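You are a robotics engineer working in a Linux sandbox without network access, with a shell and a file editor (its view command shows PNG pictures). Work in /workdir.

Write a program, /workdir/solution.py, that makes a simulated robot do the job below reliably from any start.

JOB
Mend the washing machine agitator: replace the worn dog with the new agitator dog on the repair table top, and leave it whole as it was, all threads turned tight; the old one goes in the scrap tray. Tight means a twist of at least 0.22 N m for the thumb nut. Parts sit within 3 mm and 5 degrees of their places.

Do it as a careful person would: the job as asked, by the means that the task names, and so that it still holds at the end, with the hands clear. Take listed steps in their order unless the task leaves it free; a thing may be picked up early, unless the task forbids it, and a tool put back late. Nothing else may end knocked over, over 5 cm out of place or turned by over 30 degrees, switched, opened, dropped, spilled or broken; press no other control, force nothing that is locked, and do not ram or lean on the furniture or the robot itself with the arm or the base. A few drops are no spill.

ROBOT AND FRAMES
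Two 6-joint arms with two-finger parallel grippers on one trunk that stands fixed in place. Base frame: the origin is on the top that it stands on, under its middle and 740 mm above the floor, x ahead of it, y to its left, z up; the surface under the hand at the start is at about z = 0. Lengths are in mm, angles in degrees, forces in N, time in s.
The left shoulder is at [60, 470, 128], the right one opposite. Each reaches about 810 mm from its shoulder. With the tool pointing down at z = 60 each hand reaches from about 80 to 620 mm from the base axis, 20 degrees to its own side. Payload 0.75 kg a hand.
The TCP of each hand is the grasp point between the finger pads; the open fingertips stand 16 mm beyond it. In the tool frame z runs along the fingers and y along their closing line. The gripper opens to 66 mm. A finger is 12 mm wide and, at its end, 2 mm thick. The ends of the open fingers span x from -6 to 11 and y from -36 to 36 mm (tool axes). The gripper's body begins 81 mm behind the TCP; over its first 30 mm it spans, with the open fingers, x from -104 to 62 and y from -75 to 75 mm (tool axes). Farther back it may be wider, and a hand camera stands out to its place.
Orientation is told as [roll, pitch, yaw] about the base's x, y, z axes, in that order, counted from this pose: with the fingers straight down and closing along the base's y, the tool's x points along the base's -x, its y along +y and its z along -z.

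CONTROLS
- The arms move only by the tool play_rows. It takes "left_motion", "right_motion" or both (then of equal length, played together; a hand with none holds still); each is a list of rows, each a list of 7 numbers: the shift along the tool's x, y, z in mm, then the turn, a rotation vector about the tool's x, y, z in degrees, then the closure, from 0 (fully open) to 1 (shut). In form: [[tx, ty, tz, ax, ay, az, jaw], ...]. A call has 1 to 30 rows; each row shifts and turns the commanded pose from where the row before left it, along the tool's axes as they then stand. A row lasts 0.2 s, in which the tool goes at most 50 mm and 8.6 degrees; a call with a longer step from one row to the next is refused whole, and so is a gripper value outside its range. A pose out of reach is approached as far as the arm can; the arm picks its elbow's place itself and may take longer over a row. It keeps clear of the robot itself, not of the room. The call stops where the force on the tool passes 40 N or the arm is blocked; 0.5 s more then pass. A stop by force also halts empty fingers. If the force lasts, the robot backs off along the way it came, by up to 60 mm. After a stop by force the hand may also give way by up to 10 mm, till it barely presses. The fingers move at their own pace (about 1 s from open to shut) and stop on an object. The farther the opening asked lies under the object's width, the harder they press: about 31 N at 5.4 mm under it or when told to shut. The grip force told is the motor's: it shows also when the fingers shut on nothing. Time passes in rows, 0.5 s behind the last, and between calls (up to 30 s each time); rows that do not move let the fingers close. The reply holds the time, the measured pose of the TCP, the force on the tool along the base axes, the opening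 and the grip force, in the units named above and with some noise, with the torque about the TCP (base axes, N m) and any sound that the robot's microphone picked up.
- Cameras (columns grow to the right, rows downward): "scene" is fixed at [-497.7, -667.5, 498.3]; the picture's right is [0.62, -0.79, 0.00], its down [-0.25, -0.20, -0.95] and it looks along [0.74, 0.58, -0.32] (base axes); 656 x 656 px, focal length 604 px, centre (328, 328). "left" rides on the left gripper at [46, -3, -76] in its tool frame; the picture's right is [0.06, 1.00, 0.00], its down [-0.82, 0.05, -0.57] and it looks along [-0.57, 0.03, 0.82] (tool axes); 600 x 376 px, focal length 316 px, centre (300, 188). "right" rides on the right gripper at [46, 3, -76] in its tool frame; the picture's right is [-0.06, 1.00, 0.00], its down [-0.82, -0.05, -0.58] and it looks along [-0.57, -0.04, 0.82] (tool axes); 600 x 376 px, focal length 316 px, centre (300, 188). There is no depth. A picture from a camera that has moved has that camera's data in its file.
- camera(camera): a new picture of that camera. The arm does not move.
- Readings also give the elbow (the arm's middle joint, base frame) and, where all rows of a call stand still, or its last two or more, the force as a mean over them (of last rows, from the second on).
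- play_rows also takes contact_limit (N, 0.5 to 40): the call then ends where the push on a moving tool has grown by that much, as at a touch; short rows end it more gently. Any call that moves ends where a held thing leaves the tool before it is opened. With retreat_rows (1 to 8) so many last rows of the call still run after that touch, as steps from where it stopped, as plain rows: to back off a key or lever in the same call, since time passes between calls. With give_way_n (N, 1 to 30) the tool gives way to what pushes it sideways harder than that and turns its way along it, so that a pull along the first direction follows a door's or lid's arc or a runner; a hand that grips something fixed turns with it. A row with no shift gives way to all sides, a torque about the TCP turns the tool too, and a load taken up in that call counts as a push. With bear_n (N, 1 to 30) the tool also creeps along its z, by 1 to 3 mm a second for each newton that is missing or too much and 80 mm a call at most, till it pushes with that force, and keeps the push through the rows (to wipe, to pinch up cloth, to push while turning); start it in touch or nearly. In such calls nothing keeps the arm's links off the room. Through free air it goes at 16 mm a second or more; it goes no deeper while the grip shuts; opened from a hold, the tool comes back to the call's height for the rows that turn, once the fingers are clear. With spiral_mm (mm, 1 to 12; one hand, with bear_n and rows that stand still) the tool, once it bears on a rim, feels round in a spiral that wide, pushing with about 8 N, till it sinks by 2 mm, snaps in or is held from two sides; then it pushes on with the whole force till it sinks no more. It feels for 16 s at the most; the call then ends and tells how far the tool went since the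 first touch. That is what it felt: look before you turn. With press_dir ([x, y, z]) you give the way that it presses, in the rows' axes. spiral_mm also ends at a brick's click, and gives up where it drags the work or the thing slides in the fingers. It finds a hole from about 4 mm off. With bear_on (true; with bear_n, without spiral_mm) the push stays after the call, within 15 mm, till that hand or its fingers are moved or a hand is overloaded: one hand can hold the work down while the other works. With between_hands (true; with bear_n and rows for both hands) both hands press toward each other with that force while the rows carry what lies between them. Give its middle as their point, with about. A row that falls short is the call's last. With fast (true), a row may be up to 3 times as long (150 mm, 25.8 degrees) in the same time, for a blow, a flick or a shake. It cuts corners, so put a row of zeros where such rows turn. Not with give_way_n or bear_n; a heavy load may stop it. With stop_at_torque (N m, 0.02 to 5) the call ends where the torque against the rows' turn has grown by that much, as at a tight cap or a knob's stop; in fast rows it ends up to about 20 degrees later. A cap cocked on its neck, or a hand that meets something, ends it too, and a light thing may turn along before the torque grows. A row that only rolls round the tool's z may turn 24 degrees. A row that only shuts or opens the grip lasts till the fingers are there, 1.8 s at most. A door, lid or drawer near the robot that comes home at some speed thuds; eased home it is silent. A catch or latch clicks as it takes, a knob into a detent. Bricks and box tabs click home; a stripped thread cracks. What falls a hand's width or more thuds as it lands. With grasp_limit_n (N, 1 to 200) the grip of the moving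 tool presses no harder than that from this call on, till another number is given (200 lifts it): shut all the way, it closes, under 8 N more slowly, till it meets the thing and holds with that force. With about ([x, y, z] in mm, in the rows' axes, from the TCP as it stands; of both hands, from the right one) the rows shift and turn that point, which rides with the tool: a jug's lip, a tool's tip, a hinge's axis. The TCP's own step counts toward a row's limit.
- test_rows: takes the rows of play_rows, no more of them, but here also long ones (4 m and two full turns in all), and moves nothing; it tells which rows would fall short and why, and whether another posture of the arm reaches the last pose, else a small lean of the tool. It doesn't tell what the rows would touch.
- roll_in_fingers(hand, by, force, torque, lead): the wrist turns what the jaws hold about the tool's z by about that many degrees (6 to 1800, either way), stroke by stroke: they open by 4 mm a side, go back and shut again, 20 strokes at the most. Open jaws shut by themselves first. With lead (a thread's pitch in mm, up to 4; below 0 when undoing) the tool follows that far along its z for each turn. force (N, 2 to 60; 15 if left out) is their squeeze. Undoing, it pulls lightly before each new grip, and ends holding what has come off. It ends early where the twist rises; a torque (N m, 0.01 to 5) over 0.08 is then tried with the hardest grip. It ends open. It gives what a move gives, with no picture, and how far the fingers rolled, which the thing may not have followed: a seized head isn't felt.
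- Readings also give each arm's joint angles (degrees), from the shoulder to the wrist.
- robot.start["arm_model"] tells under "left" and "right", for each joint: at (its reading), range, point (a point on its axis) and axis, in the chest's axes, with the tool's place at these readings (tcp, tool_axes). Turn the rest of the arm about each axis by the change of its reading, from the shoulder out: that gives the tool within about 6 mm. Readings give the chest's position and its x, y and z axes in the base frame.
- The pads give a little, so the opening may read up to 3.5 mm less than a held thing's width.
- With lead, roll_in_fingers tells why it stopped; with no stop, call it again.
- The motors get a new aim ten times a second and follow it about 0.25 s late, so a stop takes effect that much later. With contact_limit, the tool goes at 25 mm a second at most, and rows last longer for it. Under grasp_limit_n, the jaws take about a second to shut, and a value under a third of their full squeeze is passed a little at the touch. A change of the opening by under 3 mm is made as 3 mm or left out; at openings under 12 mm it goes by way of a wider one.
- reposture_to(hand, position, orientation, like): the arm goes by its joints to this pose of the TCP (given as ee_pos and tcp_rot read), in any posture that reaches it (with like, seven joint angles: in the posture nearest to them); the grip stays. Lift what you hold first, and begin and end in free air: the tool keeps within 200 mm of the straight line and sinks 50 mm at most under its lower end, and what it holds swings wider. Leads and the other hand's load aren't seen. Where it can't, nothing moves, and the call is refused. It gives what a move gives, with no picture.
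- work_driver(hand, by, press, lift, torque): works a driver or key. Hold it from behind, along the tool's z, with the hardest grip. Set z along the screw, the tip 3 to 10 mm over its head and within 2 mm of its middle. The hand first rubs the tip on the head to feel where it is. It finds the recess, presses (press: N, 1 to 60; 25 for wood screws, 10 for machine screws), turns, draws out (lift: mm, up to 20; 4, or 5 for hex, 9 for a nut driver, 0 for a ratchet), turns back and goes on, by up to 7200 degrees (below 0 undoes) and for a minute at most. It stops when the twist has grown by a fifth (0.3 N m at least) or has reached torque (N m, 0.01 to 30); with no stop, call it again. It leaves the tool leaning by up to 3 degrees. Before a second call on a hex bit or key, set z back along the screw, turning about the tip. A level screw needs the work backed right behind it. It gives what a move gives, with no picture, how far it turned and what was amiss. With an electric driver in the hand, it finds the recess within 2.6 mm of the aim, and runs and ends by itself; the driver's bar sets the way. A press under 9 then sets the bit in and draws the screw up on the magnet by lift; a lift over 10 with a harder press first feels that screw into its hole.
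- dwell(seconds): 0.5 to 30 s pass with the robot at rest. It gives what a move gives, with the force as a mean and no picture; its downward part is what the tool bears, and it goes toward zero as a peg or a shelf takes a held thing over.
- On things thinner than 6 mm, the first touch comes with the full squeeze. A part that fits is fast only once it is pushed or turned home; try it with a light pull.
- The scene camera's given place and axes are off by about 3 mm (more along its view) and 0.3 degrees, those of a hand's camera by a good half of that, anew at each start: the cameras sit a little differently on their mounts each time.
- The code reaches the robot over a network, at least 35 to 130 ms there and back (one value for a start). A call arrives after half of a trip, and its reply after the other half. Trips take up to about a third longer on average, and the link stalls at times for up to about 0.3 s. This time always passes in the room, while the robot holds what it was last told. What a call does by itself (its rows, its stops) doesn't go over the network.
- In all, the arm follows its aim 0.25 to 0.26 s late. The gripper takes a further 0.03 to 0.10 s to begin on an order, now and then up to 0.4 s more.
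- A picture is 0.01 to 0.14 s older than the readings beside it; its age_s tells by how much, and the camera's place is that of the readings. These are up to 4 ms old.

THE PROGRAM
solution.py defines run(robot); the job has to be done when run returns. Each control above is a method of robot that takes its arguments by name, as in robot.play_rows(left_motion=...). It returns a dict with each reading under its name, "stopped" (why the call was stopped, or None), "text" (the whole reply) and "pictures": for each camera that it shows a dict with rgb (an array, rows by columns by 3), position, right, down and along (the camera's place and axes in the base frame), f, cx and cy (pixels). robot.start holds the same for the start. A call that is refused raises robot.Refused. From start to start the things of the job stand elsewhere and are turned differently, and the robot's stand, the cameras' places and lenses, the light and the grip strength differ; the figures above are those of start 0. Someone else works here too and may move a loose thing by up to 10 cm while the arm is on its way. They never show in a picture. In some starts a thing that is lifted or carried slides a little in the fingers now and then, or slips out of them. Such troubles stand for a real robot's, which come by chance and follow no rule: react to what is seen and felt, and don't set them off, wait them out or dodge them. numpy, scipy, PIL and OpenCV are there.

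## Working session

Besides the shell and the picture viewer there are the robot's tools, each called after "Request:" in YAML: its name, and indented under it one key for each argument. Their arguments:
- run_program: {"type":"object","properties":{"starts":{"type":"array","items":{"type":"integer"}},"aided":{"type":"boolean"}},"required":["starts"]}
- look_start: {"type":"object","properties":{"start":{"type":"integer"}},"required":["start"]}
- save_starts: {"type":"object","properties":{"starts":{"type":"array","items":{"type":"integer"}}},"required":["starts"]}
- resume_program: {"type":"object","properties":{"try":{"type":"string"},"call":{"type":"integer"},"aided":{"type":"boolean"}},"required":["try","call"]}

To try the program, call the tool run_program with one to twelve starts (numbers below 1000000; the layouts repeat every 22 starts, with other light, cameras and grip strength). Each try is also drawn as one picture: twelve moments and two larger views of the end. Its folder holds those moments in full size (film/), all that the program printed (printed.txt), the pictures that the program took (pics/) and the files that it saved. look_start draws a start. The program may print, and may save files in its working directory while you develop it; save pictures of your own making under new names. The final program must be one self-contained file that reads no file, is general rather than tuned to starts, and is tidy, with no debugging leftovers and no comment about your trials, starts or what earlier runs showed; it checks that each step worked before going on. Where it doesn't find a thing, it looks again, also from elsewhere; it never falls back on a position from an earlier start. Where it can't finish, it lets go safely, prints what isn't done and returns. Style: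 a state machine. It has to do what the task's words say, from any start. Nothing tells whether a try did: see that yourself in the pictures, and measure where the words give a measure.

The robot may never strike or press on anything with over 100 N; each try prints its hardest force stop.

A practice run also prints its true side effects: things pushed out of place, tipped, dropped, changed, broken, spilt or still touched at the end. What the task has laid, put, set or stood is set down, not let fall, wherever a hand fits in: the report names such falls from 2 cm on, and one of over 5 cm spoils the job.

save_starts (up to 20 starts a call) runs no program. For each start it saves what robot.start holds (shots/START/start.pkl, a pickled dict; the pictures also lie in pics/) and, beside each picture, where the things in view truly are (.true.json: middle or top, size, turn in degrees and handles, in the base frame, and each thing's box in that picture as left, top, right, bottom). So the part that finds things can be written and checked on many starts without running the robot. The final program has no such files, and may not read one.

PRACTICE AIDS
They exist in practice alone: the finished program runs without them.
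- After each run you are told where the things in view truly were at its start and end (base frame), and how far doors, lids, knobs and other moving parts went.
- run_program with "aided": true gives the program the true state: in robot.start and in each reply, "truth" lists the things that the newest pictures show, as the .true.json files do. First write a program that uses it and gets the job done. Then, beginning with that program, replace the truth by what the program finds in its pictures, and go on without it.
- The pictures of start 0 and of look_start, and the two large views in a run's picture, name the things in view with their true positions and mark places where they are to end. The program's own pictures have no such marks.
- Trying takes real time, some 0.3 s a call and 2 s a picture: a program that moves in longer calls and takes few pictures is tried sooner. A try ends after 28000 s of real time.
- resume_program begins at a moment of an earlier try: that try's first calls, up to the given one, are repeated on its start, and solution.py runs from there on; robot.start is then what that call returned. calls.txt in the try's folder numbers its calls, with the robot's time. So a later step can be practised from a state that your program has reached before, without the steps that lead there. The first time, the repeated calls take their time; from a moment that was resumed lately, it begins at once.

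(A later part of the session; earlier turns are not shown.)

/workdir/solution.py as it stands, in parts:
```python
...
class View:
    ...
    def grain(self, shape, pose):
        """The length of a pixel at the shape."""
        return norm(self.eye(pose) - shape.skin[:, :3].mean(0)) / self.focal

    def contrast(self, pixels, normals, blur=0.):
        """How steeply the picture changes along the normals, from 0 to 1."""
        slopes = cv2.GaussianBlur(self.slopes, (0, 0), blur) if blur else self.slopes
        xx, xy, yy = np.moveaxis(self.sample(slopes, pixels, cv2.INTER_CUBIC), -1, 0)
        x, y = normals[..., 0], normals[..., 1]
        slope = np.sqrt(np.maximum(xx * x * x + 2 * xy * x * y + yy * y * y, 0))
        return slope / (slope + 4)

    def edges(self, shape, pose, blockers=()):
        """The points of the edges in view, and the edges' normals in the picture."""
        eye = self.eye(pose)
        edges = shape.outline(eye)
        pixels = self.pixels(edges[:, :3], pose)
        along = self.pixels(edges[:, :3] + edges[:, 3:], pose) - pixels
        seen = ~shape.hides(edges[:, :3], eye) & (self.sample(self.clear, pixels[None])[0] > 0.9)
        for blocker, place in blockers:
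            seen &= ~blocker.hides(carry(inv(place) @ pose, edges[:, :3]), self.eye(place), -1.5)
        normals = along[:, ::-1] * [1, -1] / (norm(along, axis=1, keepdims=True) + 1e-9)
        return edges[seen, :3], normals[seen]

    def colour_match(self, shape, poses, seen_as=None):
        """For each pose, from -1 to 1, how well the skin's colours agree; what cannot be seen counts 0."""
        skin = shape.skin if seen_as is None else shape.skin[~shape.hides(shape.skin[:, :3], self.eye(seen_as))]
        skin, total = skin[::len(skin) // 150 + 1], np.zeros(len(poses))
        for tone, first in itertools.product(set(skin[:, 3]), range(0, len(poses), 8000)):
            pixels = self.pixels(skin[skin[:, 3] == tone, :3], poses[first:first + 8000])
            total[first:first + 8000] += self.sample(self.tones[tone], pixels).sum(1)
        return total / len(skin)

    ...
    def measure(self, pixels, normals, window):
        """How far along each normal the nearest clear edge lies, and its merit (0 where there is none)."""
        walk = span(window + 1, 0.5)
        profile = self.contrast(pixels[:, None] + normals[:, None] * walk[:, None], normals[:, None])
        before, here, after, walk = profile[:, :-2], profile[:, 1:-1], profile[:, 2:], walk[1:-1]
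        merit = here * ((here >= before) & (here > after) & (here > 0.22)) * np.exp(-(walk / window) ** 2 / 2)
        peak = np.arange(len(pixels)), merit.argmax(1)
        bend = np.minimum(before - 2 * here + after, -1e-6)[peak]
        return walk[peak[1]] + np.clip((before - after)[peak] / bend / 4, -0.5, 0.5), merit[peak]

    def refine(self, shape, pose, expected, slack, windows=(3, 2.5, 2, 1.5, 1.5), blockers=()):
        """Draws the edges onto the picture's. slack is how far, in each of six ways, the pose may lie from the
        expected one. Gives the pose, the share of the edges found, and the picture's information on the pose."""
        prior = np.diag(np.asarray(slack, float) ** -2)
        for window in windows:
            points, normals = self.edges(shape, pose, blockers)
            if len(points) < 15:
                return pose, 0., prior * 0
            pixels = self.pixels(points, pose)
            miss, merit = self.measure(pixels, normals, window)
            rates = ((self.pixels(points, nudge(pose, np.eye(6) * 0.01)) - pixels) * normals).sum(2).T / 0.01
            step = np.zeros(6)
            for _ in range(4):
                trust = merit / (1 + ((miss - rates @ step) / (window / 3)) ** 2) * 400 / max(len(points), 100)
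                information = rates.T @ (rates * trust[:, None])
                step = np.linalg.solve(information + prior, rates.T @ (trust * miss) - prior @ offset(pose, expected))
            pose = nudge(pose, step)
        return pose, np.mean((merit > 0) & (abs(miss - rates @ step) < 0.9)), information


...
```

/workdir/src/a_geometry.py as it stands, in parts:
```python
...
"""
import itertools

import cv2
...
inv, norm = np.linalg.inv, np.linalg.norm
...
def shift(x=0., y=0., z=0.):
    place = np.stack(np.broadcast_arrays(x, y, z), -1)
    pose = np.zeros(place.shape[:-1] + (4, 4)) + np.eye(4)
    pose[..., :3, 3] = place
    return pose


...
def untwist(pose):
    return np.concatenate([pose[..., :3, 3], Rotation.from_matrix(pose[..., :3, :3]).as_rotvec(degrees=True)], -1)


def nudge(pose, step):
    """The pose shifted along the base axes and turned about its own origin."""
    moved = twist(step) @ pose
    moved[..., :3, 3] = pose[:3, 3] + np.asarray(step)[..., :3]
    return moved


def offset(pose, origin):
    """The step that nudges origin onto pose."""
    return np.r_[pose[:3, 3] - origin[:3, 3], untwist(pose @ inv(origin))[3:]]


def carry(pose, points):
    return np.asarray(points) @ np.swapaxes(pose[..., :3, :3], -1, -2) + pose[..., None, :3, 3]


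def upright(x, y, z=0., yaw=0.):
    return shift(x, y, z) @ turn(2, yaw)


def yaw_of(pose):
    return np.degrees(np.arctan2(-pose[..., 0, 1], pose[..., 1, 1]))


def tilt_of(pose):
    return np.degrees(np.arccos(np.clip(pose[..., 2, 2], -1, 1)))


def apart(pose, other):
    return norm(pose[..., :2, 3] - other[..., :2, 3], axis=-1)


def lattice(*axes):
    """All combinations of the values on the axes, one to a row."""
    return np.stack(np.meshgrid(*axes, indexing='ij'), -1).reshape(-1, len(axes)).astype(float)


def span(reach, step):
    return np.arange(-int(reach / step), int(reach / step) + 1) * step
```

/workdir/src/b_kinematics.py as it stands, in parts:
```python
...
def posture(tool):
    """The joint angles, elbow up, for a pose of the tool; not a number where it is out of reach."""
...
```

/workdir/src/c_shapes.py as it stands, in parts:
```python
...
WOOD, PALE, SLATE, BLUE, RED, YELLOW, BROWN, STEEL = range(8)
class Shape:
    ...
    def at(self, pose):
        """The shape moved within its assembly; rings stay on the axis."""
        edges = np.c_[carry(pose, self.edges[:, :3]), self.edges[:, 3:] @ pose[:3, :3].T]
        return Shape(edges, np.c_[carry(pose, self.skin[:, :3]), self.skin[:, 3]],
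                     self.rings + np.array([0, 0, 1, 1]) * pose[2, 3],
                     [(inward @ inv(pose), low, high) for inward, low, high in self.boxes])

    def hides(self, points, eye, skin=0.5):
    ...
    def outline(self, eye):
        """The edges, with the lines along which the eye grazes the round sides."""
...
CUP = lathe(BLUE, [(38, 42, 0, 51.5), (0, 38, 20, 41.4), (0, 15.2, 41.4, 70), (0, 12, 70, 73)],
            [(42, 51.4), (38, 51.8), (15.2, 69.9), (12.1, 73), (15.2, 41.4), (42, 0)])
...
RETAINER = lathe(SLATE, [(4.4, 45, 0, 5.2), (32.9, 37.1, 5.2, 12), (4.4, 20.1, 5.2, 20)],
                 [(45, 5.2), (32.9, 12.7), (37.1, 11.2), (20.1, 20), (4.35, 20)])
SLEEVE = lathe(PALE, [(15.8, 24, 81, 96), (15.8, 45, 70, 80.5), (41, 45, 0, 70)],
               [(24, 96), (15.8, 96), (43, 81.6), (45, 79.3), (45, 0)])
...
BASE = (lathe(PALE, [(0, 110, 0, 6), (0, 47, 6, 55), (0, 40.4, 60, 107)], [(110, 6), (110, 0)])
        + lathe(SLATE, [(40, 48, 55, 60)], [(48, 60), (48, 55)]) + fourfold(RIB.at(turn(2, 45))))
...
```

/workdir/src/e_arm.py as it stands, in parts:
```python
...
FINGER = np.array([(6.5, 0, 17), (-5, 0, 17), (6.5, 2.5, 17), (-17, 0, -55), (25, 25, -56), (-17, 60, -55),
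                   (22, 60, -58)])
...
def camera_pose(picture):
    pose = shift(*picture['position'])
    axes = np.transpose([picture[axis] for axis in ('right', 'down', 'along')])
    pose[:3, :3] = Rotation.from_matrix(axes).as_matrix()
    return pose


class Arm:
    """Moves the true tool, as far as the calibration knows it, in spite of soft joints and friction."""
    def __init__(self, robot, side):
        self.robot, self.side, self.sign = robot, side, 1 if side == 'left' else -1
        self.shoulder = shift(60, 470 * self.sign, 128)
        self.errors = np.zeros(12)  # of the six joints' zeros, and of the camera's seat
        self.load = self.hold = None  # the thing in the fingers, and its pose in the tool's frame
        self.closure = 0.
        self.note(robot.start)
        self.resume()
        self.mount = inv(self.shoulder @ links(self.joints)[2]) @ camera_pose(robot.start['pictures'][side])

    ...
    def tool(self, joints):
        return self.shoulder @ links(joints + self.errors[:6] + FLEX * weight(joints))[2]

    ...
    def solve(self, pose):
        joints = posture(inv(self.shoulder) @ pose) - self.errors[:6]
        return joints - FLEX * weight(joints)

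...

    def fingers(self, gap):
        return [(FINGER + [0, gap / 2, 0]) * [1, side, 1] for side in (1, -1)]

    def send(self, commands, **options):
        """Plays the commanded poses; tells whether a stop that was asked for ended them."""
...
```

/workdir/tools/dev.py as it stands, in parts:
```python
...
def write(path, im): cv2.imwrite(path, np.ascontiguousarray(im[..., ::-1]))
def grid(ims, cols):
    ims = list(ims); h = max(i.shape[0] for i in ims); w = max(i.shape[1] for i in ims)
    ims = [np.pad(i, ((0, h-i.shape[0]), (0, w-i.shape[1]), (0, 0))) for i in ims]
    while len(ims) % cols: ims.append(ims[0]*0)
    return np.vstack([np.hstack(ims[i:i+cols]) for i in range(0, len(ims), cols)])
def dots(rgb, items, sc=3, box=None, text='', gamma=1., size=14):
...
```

View /workdir/tmp/m.png

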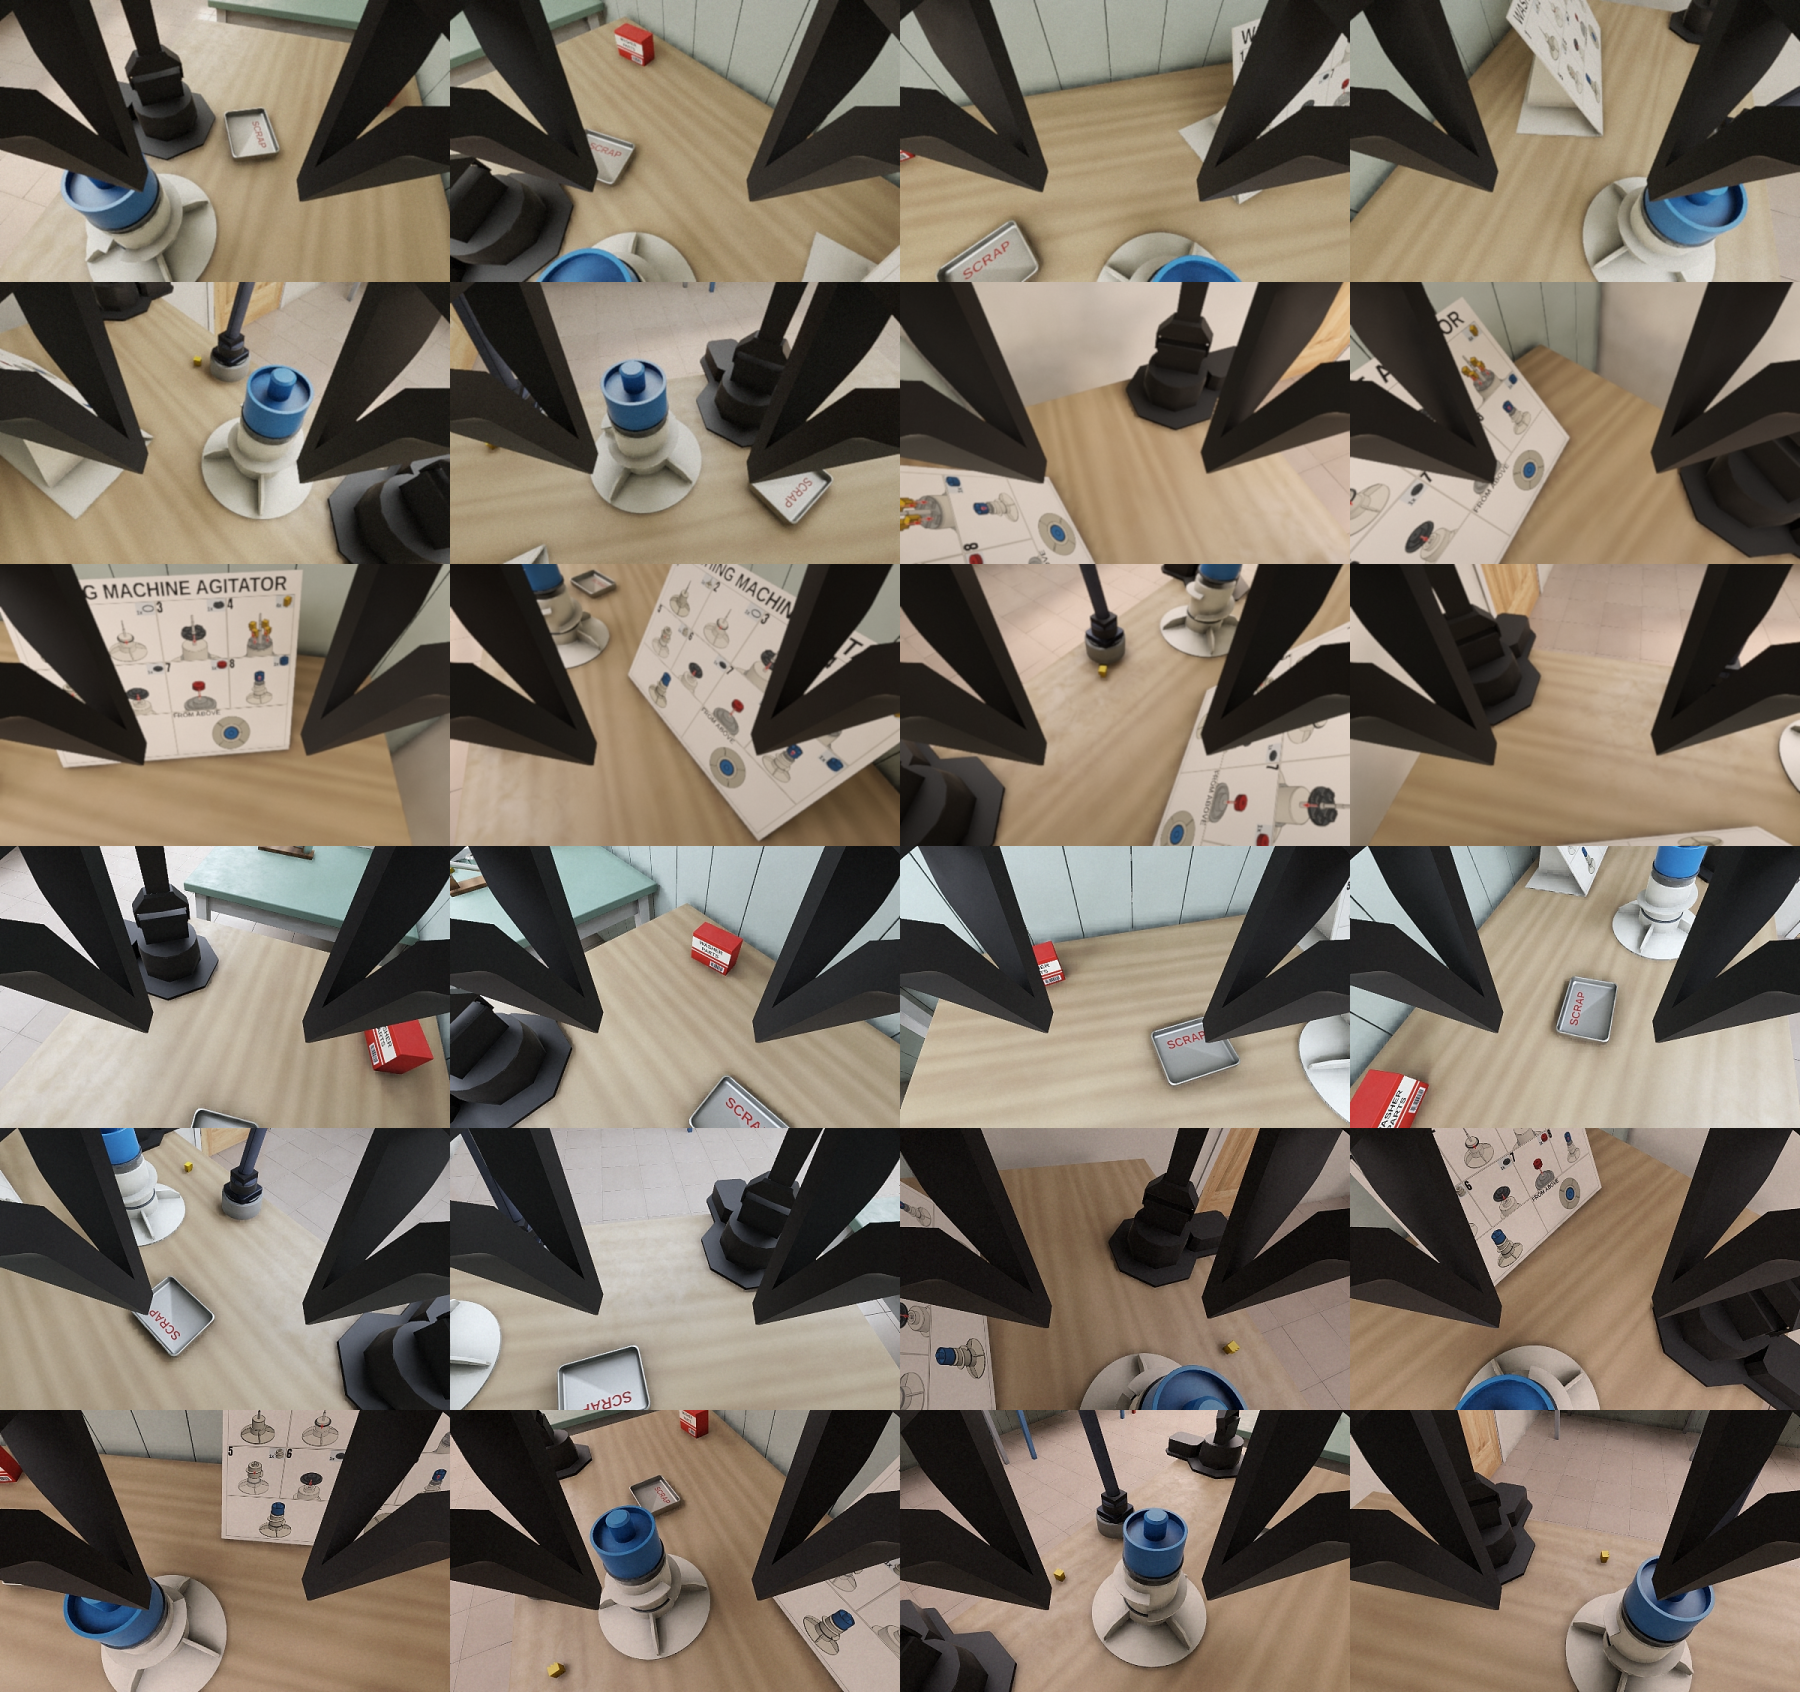

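```bash
cd /workdir && python3 - <<'EOF'
s=open('src/a_geometry.py').read()
s=s.replace('''    return np.r_[pose[:3, 3] - origin[:3, 3], untwist(pose @ inv(origin))[3:]]''','''    return np.concatenate([(pose - origin)[..., :3, 3], untwist(pose @ inv(origin))[..., 3:]], -1)''')
open('src/a_geometry.py','w').write(s)
EOF
cat > src/d_vision.py <<'EOF'
# ---------------------------------------------------------------- finding shapes in pictures

Fit = collections.namedtuple('Fit', 'pose edges colour information')
NO_FIT = Fit(None, 0., -1., None)


def ramp(value, zero, one):
    return np.clip((value - zero) / (one - zero), 0, 1)


# How well a pixel suits each tone, from its warmth, redness and lightness beyond those of the table top.
TONES = {
    WOOD: lambda warm, red, light: ramp(abs(warm - 0.05), 0.28, 0.18) * ramp(abs(red), 0.2, 0.12),
    PALE: lambda warm, red, light: ramp(warm, -0.1, -0.22) * ramp(warm, -0.8, -0.6) * ramp(light, -1, -0.6),
    SLATE: lambda warm, red, light: ramp(warm, -0.25, -0.4) * ramp(warm, -1.2, -0.9) * ramp(light, 0.1, -0.15),
    BLUE: lambda warm, red, light: ramp(warm, -0.8, -1.1),
    RED: lambda warm, red, light: ramp(red, 0.4, 0.6),
    YELLOW: lambda warm, red, light: ramp(warm - 2 * red, 0.45, 0.7),
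    BROWN: lambda warm, red, light: ramp(red, 0.03, 0.12) * ramp(red, 0.6, 0.45) * ramp(light, -0.1, -0.35),
    STEEL: lambda warm, red, light: ramp(warm, -0.1, -0.22) * ramp(warm, -0.8, -0.6) + ramp(red, 0.15, 0.3)}


class View:
    """A picture from a hand's camera. Its pose follows the arm's calibration."""

    def __init__(self, arm, picture):
        self.arm, self.rgb = arm, picture['rgb']
        self.focal, self.centre = picture['f'], np.array([picture['cx'], picture['cy']]) - 0.5
        self.joints = posture(inv(arm.shoulder) @ camera_pose(picture) @ inv(arm.mount))
        self.place()
        covered = np.pad(np.zeros(np.subtract(self.rgb.shape[:2], 2), np.uint8), 1, constant_values=1)
        for side in (1, -1):
            corners = self.pixels((FINGER + [0, arm.gap / 2, 0]) * [1, side, 1], self.tool)
            cv2.fillConvexPoly(covered, cv2.convexHull(corners.astype(np.int32)), 1)
        self.clear = 1 - cv2.dilate(covered, np.ones((7, 7))).astype(np.float32)
        red, green, blue = np.moveaxis(np.log(cv2.GaussianBlur(self.rgb.astype(np.float32), (0, 0), 1) + 6), -1, 0)
        self.hues = np.stack([red - blue, red - green, green], -1)
        level = cv2.GaussianBlur(np.sqrt(self.rgb.astype(np.float32) + 4) * 16, (0, 0), 0.7)
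        level = 0.55 * level + 0.45 * level.mean(2, keepdims=True)
        across, down = (cv2.Scharr(level, -1, *order) / 32 for order in ((1, 0), (0, 1)))
        self.slopes = np.stack([(across * across).mean(2), (across * down).mean(2), (down * down).mean(2)], -1)

    def place(self):
        self.tool = self.arm.tool(self.joints)
        self.pose = self.tool @ self.arm.eye

    def pixels(self, points, pose=np.eye(4)):
        seen = carry(inv(self.pose) @ pose, points)
        return seen[..., :2] / np.maximum(seen[..., 2:], 1) * self.focal + self.centre

    @staticmethod
    def sample(image, pixels, method=cv2.INTER_LINEAR):
        pixels = np.clip(pixels, -9, 2000).astype(np.float32)
        return cv2.remap(image, pixels[..., 0], pixels[..., 1], method)

    def eye(self, pose):
        return (inv(pose) @ self.pose)[:3, 3]

    def grain(self, shape, pose):
        """The length of a pixel at the shape."""
        return norm(self.eye(pose) - shape.skin[:, :3].mean(0)) / self.focal

    def tone(self, tone):
        """From -1 to 1, how well each pixel suits the tone; 0 where it is covered, or dark and dull."""
        warm, red, light = np.moveaxis(self.hues - self.arm.wood, -1, 0)
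        known = self.clear * np.maximum(ramp(light, -1.45, -1.05), ramp(abs(warm + 0.3), 0.35, 0.55))
        return (2 * np.minimum(TONES[tone](warm, red, light), 1) - 1) * known

    def contrast(self, pixels, normals, blur=0.):
        """How steeply the picture changes along the normals, from 0 to 1."""
        slopes = cv2.GaussianBlur(self.slopes, (0, 0), blur) if blur else self.slopes
        xx, xy, yy = np.moveaxis(self.sample(slopes, pixels, cv2.INTER_CUBIC), -1, 0)
        x, y = normals[..., 0], normals[..., 1]
        slope = np.sqrt(np.maximum(xx * x * x + 2 * xy * x * y + yy * y * y, 0))
        return slope / (slope + 4 * (1 + blur) ** 0.5)

    def open_to(self, points, pose, blockers):
        """Which of the points no other shape hides."""
        seen = np.ones(len(points), bool)
        for shape, place in blockers:
            seen &= ~shape.hides(carry(inv(place) @ pose, points), self.eye(place), -0.5)
        return seen

    def edges(self, shape, pose, blockers=()):
        """The points of the edges in view, and the edges' normals in the picture."""
        eye = self.eye(pose)
        edges = shape.outline(eye)
        pixels = self.pixels(edges[:, :3], pose)
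        along = self.pixels(edges[:, :3] + edges[:, 3:], pose) - pixels
        seen = self.open_to(edges[:, :3], pose, blockers) & ~shape.hides(edges[:, :3], eye)
        seen &= self.sample(self.clear, pixels[None])[0] > 0.9
        normals = along[:, ::-1] * [1, -1] / (norm(along, axis=1, keepdims=True) + 1e-9)
        return edges[seen, :3], normals[seen]

    def colour(self, shape, poses, like=None, blockers=()):
        """For each pose, from -1 to 1, how well the skin's colours agree; what cannot be seen counts 0.
        Only that skin counts which faces the camera at the pose like."""
        skin, total = shape.skin, np.zeros(len(poses))
        if like is not None:
            skin = skin[~shape.hides(skin[:, :3], self.eye(like)) & self.open_to(skin[:, :3], like, blockers)]
        skin = skin[np.linspace(0, len(skin) - 1, min(len(skin), 160)).astype(int)]
        for tone in set(skin[:, 3]):
            image, points = self.tone(tone), skin[skin[:, 3] == tone, :3]
            for first in range(0, len(poses), 4000):
                part = slice(first, first + 4000)
                total[part] += self.sample(image, self.pixels(points, poses[part])).sum(1)
        return total / max(len(skin), 1)

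    def search(self, shape, pose, steps, blur, blockers=()):
        """The best of the poses that the steps lead to."""
        poses = nudge(pose, steps)
        points, normals = self.edges(shape, pose, blockers)
        if len(points) < 15:
            return pose
        every = len(points) // 200 + 1
        pixels = self.pixels(points[::every], poses)
        score = (self.contrast(pixels, normals[::every], blur) * self.sample(self.clear, pixels)).mean(1)
        return poses[np.argmax(score + 0.15 * self.colour(shape, poses, pose, blockers))]

    def measure(self, pixels, normals, window):
        """How far along each normal the nearest clear edge lies, and its merit (0 where there is none)."""
        walk = span(window + 1, 0.5)
        profile = self.contrast(pixels[:, None] + normals[:, None] * walk[:, None], normals[:, None])
        before, here, after, walk = profile[:, :-2], profile[:, 1:-1], profile[:, 2:], walk[1:-1]
        merit = here * ((here >= before) & (here > after) & (here > 0.22)) * np.exp(-(walk / window) ** 2 / 2)
        peak = np.arange(len(pixels)), merit.argmax(1)
        bend = np.minimum(before - 2 * here + after, -1e-6)[peak]
        return walk[peak[1]] + np.clip((before - after)[peak] / bend / 4, -0.5, 0.5), merit[peak]

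    def refine(self, shape, pose, expected, slack, blockers=(), windows=(3, 2.5, 2, 1.5, 1.5)):
        """Draws the edges onto the picture's. slack is how far, in each of six ways, the pose may lie from the
        expected one. The fit tells the share of the edges found and the picture's information on the pose."""
        prior = np.diag(np.asarray(slack, float) ** -2)
        for window in windows:
            points, normals = self.edges(shape, pose, blockers)
            if len(points) < 25:
                return NO_FIT
            pixels = self.pixels(points, pose)
            miss, merit = self.measure(pixels, normals, window)
            rates = ((self.pixels(points, nudge(pose, np.eye(6) * 0.01)) - pixels) * normals).sum(2).T / 0.01
            step = np.zeros(6)
            for _ in range(4):
                trust = merit / (1 + ((miss - rates @ step) / (window / 3)) ** 2) * 400 / max(len(points), 100)
                information = rates.T @ (rates * trust[:, None])
                step = np.linalg.solve(information + prior, rates.T @ (trust * miss) - prior @ offset(pose, expected))
            pose = nudge(pose, step)
        found = np.mean((merit > 0) & (abs(miss - rates @ step) < 0.9))
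        return Fit(pose, found, self.colour(shape, pose[None], pose, blockers)[0], information)
EOF
python3 - <<'EOF'
s=open('/workdir/src/a_geometry.py').read()
s=s.replace("import itertools\n","import collections\nimport itertools\n")
open('/workdir/src/a_geometry.py','w').write(s)
s=open('/workdir/src/e_arm.py').read()
s=s.replace('''    def fingers(self, gap):
        return [(FINGER + [0, gap / 2, 0]) * [1, side, 1] for side in (1, -1)]

''','')
s=s.replace('''        self.closure = 0.
''','''        self.closure = 0.
        self.wood = None  # the hues of the table top in this hand's camera
''')
s+='''
    def look(self):
        return View(self, self.robot.camera(camera=self.side)['pictures'][self.side])
'''
open('/workdir/src/e_arm.py','w').write(s)
EOF
cat > tmp/sv.py <<'EOF'
exec(open('/workdir/tools/dev.py').read())
def survey(s):
    L=pickle.load(open(glob.glob(f'/workdir/runs/02[23]_start{s}/log.pkl')[0],'rb'))
    class R: start=pickle.load(open(f'/workdir/shots/{s}/start.pkl','rb'))
    arms={k:Arm(R,k) for k in ('left','right')}; views=[]; T={}
    for l in L:
        for o in l['truth'] or []:
            if 'centre' in o: T[o['name']]=upright(*o['centre'][:2],o['foot_top_z'][0],o['yaw'])
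            elif o['name']=='scrap': T['tray']=upright(*o['top'][:2],0,o['yaw'])
        if l['side']=='scene': continue
        a=arms[l['side']]; a.gap=l['gap']; a.mount=l['mount']; views.append(View(a,l['pic']))
    TABLE=lattice(np.arange(0,450,15),np.arange(-550,551,15),[0])
    for a in arms.values():
        H=np.vstack([v.sample(v.hues,v.pixels(TABLE)[None])[0][v.sample(v.clear,v.pixels(TABLE)[None])[0]>0.9] for v in views if v.arm is a])
        H=H[H[:,2]>np.median(H[:,2])-0.7]; warm=H[H[:,0]>np.percentile(H[:,0],40)]
        a.wood=np.median(warm,0).astype(np.float32); a.dbg=np.percentile(H[:,0],[5,20,40,50,70,90])
    return arms,views,T
EOF
cat > tmp/t.py <<'EOF'
exec(open('/workdir/tmp/sv.py').read())
AG=BASE+SLEEVE.at(shift(z=60))+RETAINER.at(shift(z=156))+CUP.at(shift(z=161))
spots=upright(*lattice(np.arange(-60,560,10),np.arange(-600,601,10)).T)
for s in range(22):
    arms,views,T=survey(s)
    tot=0
    for v in views:
        m=v.colour(AG,spots).reshape(62,-1); tot=tot+cv2.dilate(np.maximum(m,0)**2,np.ones((5,5)))+0.1*np.maximum(m,0)**2
    b=spots[tot.argmax()]; far=apart(spots,b)>120
    print(s,[a.wood for a in arms.values()],arms['left'].dbg,(b-T['agitator base'])[:2,3],tot.max().round(2),tot.ravel()[far].max().round(2), T.get('agitator dog',np.eye(4))[:2,3], T.get('leaflet',np.eye(4))[:2,3])
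EOF
time python3 tmp/t.py
```

```text
0 [array([0.35, 0.11, 5.13], dtype=float32), array([0.41, 0.12, 4.99], dtype=float32)] [0.02 0.12 0.28 0.31 0.35 0.39] [ 321. -211.] 0.42 0.36 [  39. -170.] [ 507. -301.]
1 [array([0.35, 0.12, 5.06], dtype=float32), array([0.43, 0.17, 4.98], dtype=float32)] [0.02 0.15 0.3  0.32 0.35 0.39] [ 298. -501.] 0.37 0.37 [ 52. -67.] [ 411. -129.]
2 [array([0.39, 0.13, 5.07], dtype=float32), array([0.32, 0.09, 5.08], dtype=float32)] [0.05 0.22 0.32 0.35 0.39 0.43] [ 464. -315.] 0.31 0.29 [ 237. -472.] [ 395. -541.]
3 [array([0.23, 0.08, 5.13], dtype=float32), array([0.28, 0.1 , 4.99], dtype=float32)] [-0.02  0.08  0.2   0.21  0.23  0.25] [ 287. -442.] 0.39 0.34 [271. -76.] [ 420. -197.]
4 [array([0.29, 0.09, 5.14], dtype=float32), array([0.4 , 0.12, 5.  ], dtype=float32)] [0.02 0.15 0.24 0.26 0.29 0.33] [419. 830.] 0.25 0.22 [ 276. -449.] [ 441. -528.]
5 [array([0.22, 0.05, 5.06], dtype=float32), array([0.4 , 0.13, 4.93], dtype=float32)] [-0.06  0.1   0.18  0.2   0.22  0.26] [433. 813.] 0.26 0.22 [ 270. -486.] [ 440. -599.]
6 [array([0.4 , 0.13, 5.12], dtype=float32), array([0.44, 0.11, 5.19], dtype=float32)] [-0.86  0.14  0.29  0.34  0.4   0.47] [-49.  43.] 0.46 0.31 [ 158. -273.] [ 409. -355.]
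7 [array([0.24, 0.08, 5.27], dtype=float32), array([0.28, 0.11, 5.13], dtype=float32)] [-0.8   0.    0.12  0.2   0.24  0.28] [ 267. -374.] 0.42 0.41 [212. -98.] [ 429. -154.]
8 [array([0.23, 0.07, 5.12], dtype=float32), array([0.18, 0.03, 5.17], dtype=float32)] [-0.41 -0.01  0.09  0.19  0.23  0.27] [284. -76.] 0.43 0.37 [140.  11.] [434.   7.]
9 [array([0.33, 0.12, 5.14], dtype=float32), array([0.31, 0.1 , 4.89], dtype=float32)] [0.01 0.09 0.26 0.3  0.33 0.37] [ 283. -195.] 0.43 0.39 [ 200. -362.] [ 443. -407.]
10 [array([0.38, 0.12, 4.96], dtype=float32), array([0.42, 0.15, 4.97], dtype=float32)] [-0.84  0.06  0.32  0.34  0.38  0.41] [ 326. -134.] 0.38 0.34 [171. -53.] [498. -25.]
11 [array([0.42, 0.15, 5.05], dtype=float32), array([0.48, 0.18, 5.04], dtype=float32)] [0.1  0.32 0.38 0.4  0.42 0.46] [ 403. -341.] 0.38 0.36 [217. -67.] [ 472. -136.]
12 [array([0.35, 0.1 , 5.1 ], dtype=float32), array([0.39, 0.11, 5.19], dtype=float32)] [-0.75  0.1   0.24  0.28  0.35  0.41] [ 295. -297.] 0.4 0.32 [ 235. -280.] [ 448. -371.]
13 [array([0.42, 0.13, 5.09], dtype=float32), array([0.4 , 0.11, 4.79], dtype=float32)] [0.09 0.24 0.35 0.38 0.42 0.46] [369. -90.] 0.32 0.27 [ 240. -414.] [ 412. -406.]
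14 [array([0.38, 0.13, 5.08], dtype=float32), array([0.43, 0.16, 4.85], dtype=float32)] [0.04 0.16 0.34 0.36 0.38 0.41] [ 279. -462.] 0.59 0.41 [161. -62.] [ 362. -219.]
15 [array([0.39, 0.14, 5.1 ], dtype=float32), array([0.32, 0.08, 4.91], dtype=float32)] [0.01 0.16 0.31 0.35 0.39 0.44] [ -6. -47.] 0.37 0.29 [ 240. -401.] [ 390. -488.]
16 [array([0.28, 0.08, 4.99], dtype=float32), array([0.37, 0.13, 4.97], dtype=float32)] [-0.09  0.03  0.24  0.26  0.28  0.32] [ 250. -495.] 0.44 0.35 [176. -31.] [ 392. -224.]
17 [array([0.3 , 0.1 , 4.99], dtype=float32), array([0.45, 0.17, 4.74], dtype=float32)] [0.01 0.05 0.25 0.28 0.3  0.34] [ 387. -301.] 0.42 0.32 [ 178. -128.] [ 416. -114.]
18 [array([0.2 , 0.07, 5.16], dtype=float32), array([0.41, 0.19, 4.87], dtype=float32)] [-0.06  0.05  0.15  0.17  0.2   0.23] [-21.  42.] 0.25 0.21 [  19. -205.] [ 525. -411.]
19 [array([0.39, 0.13, 5.07], dtype=float32), array([0.43, 0.14, 4.99], dtype=float32)] [-0.74  0.14  0.3   0.34  0.39  0.44] [ 336. -255.] 0.39 0.3 [ 209. -341.] [ 482. -334.]
20 [array([0.3 , 0.08, 4.97], dtype=float32), array([0.3 , 0.08, 5.21], dtype=float32)] [-0.35  0.02  0.18  0.26  0.3   0.34] [ 278. -161.] 0.4 0.4 [279.  -5.] [446.  10.]
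21 [array([0.26, 0.1 , 5.14], dtype=float32), array([0.32, 0.12, 4.96], dtype=float32)] [0.   0.11 0.21 0.23 0.26 0.29] [394. -22.] 0.47 0.41 [ 224. -323.] [ 435. -354.]
real	0m19.812s
user	0m20.422s
sys	0m0.695s
```

```bash
cd /workdir && python3 - <<'EOF'
s=open('src/d_vision.py').read()
old=s[s.index("        skin = skin[np.linspace(0, len(skin) - 1"):s.index("    def search(")]
new='''        tones = set(skin[:, 3])
        for tone in tones:
            image, points = self.tone(tone), skin[skin[:, 3] == tone, :3]
            points = points[np.linspace(0, len(points) - 1, min(len(points), 120 // len(tones))).astype(int)]
            for first in range(0, len(poses), 4000):
                part = slice(first, first + 4000)
                total[part] += self.sample(image, self.pixels(points, poses[part])).mean(1) / len(tones)
        return total

'''
s=s.replace(old,new); open('src/d_vision.py','w').write(s)
EOF
cat > tmp/t.py <<'EOF'
exec(open('/workdir/tmp/sv.py').read())
AG=CUP.at(shift(z=161))
spots=upright(*lattice(np.arange(-60,560,10),np.arange(-600,601,10)).T)
for s in range(22):
    arms,views,T=survey(s)
    tot=0
    for v in views:
        m=v.colour(AG,spots).reshape(62,-1); tot=tot+cv2.GaussianBlur(np.maximum(m,0),(0,0),1.5)
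    b=spots[tot.argmax()]; far=apart(spots,b)>120
    print(s,(b-T['agitator base'])[:2,3],tot.max().round(2),tot.ravel()[far].max().round(2))
EOF
time python3 tmp/t.py
```

```text
0 [-9. -1.] 2.04 0.13
1 [-12. -21.] 0.19 0.0
2 [14.  5.] 0.4 0.1
3 [-13.  -2.] 0.39 0.14
4 [-11.   0.] 0.27 0.0
5 [13.  3.] 0.15 0.0
6 [-19.   3.] 2.29 0.01
7 [7. 6.] 1.17 0.0
8 [-6. 14.] 0.88 0.31
9 [13. -5.] 1.48 0.16
10 [-4.  6.] 1.86 0.0
11 [ 3. -1.] 0.51 0.17
12 [5. 3.] 1.3 0.09
13 [19.  0.] 0.37 0.0
14 [-1.  8.] 0.62 0.01
15 [-16.  -7.] 2.17 0.17
16 [  0. -15.] 0.54 0.18
17 [37. 39.] 0.74 0.13
18 [ -1. -28.] 0.73 0.06
19 [  6. -15.] 1.85 0.08
20 [8. 9.] 0.79 0.18
21 [-6.  8.] 0.59 0.04
real	0m14.676s
user	0m14.751s
sys	0m0.687s
```

```bash
cd /workdir && cat > tmp/t.py <<'EOF'
exec(open('/workdir/tmp/sv.py').read())
import sys,time
AG=BASE+SLEEVE.at(shift(z=60))+RETAINER.at(shift(z=156))+CUP.at(shift(z=161))
def sight(v,shape,guess):
    g=v.grain(shape,guess); ray=v.pose[:3,3]-guess[:3,3]-[0,0,120]
    poses=nudge(guess,lattice(span(80,8),span(80,8),span(40,20),[0],[0],[0]))
    pose=poses[v.colour(shape,poses,guess).argmax()]
    for reach,tilt,blur in ((12,4,3),(5,1.5,1.5)):
        steps=lattice(span(reach,reach/2),span(reach,reach/2),span(2*reach,reach),span(tilt,tilt/2),span(tilt,tilt/2),[0])
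        steps[:,:3]+=np.cross([0,0,150],np.radians(steps[:,3:]))
        pose=v.search(shape,pose,steps,blur)
    pose=v.refine(shape,pose,guess,(80,80,40,5,5,90),windows=(5,4,3)).pose
    if pose is None: return NO_FIT
    pose=v.search(shape,pose,lattice([0],[0],[0],[0],[0],span(45,1.5)),1)
    return v.refine(shape,pose,pose,(80,80,40,5,5,90))
ims=[]
for s in map(int,sys.argv[1:]):
    arms,views,T=survey(s); G=upright(*T['agitator base'][:2,3]+[10,-10])
    for i,v in enumerate(views):
        n=len(v.edges(AG,G)[0])
        if n<120: continue
        t=time.time(); f=sight(v,AG,G)
        if f.pose is None: continue
        o=offset(f.pose,T['agitator base']); dy=(yaw_of(f.pose)-yaw_of(T['agitator base'])+45)%90-45
        print(s,i,n,round(f.edges,2),round(f.colour,2),o[:3],tilt_of(f.pose).round(1),dy.round(1),round(time.time()-t,2))
        ims.append(dots(v.rgb,[(v.pixels(v.edges(AG,f.pose)[0],f.pose),(255,0,255))],0.75,None,f'{s}/{i} {f.edges:.2f} {f.colour:.2f}',size=8))
write('tmp/m.png',grid(ims,4))
EOF
time python3 tmp/t.py 1 5 17 18
```

```text
1 1 807 0.32 -0.05 [-75.05  43.7    6.31] 0.1 1.9 0.23
1 2 306 0.76 0.04 [ -8.37 -13.26  -8.46] 0.9 1.8 0.21
1 3 288 0.81 0.09 [ -4.45 -12.56  -7.44] 0.6 -1.7 0.2
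1 4 754 0.65 0.08 [  1.57 -15.06  -4.19] 1.0 1.1 0.24
1 5 1050 0.67 -0.12 [  2.86 -18.51  -6.19] 1.5 -1.6 0.24
1 6 1092 0.67 -0.2 [ -1.41 -19.58  -6.9 ] 1.5 1.3 0.24
1 11 533 0.37 0.01 [-64.83 -11.52 -26.14] 12.9 -1.1 0.22
1 12 480 0.68 0.11 [-17.25 -14.52  10.64] 1.0 0.9 0.23
5 4 418 0.89 0.02 [ -84.75 -130.88  -66.19] 11.4 -14.0 0.18
5 5 740 0.69 0.12 [-58.22  16.59  27.98] 2.6 -16.9 0.21
5 8 691 0.62 0.09 [-2.49 12.71  2.36] 1.2 -30.3 0.23
5 9 223 0.42 0.04 [-1.73  8.91 -5.73] 9.2 -40.0 0.17
5 11 745 0.62 0.06 [ 1.24 11.81  4.67] 1.1 -31.2 0.22
5 12 899 0.47 0.17 [ -1.6   15.91 -22.25] 4.9 -28.0 0.22
5 13 1097 0.46 0.21 [ -3.21  12.75 -16.35] 4.0 -29.8 0.22
17 1 813 0.74 0.0 [ 29.85  37.94 -10.07] 6.7 1.1 0.23
17 4 628 0.6 0.32 [ 23.83  39.32 -22.43] 5.9 1.7 0.21
17 5 1033 0.78 0.17 [ 21.43  44.46 -17.85] 7.4 -2.0 0.22
17 6 975 0.76 0.05 [ 23.17  40.05 -14.12] 7.1 1.1 0.23
17 11 337 0.65 0.01 [ 10.6   14.67 -24.45] 2.0 -2.4 0.22
17 12 794 0.69 0.19 [ 12.93 -11.09  -6.63] 1.9 -0.8 0.21
18 4 916 0.57 0.24 [-26.52 -18.28  13.91] 0.9 -30.7 0.21
18 5 448 0.72 0.25 [-25.01 -13.05  22.38] 2.9 -31.2 0.22
18 8 388 0.79 0.06 [40.12 -3.97 -9.35] 6.6 -34.3 0.21
18 9 188 0.83 0.24 [41.15  0.58 -2.78] 6.5 -33.2 0.19
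18 10 782 0.69 0.25 [43.18 -5.37 -3.75] 6.6 -35.4 0.22
18 11 990 0.75 0.41 [ 40.07 -19.17 -13.92] 6.9 -36.1 0.22
18 12 1074 0.72 0.07 [ 37.14 -21.77 -20.23] 7.0 -35.9 0.22
18 13 809 0.72 0.02 [ 38.52 -13.11 -17.47] 6.9 -35.7 0.21
real	0m8.615s
user	0m8.886s
sys	0m0.272s
```

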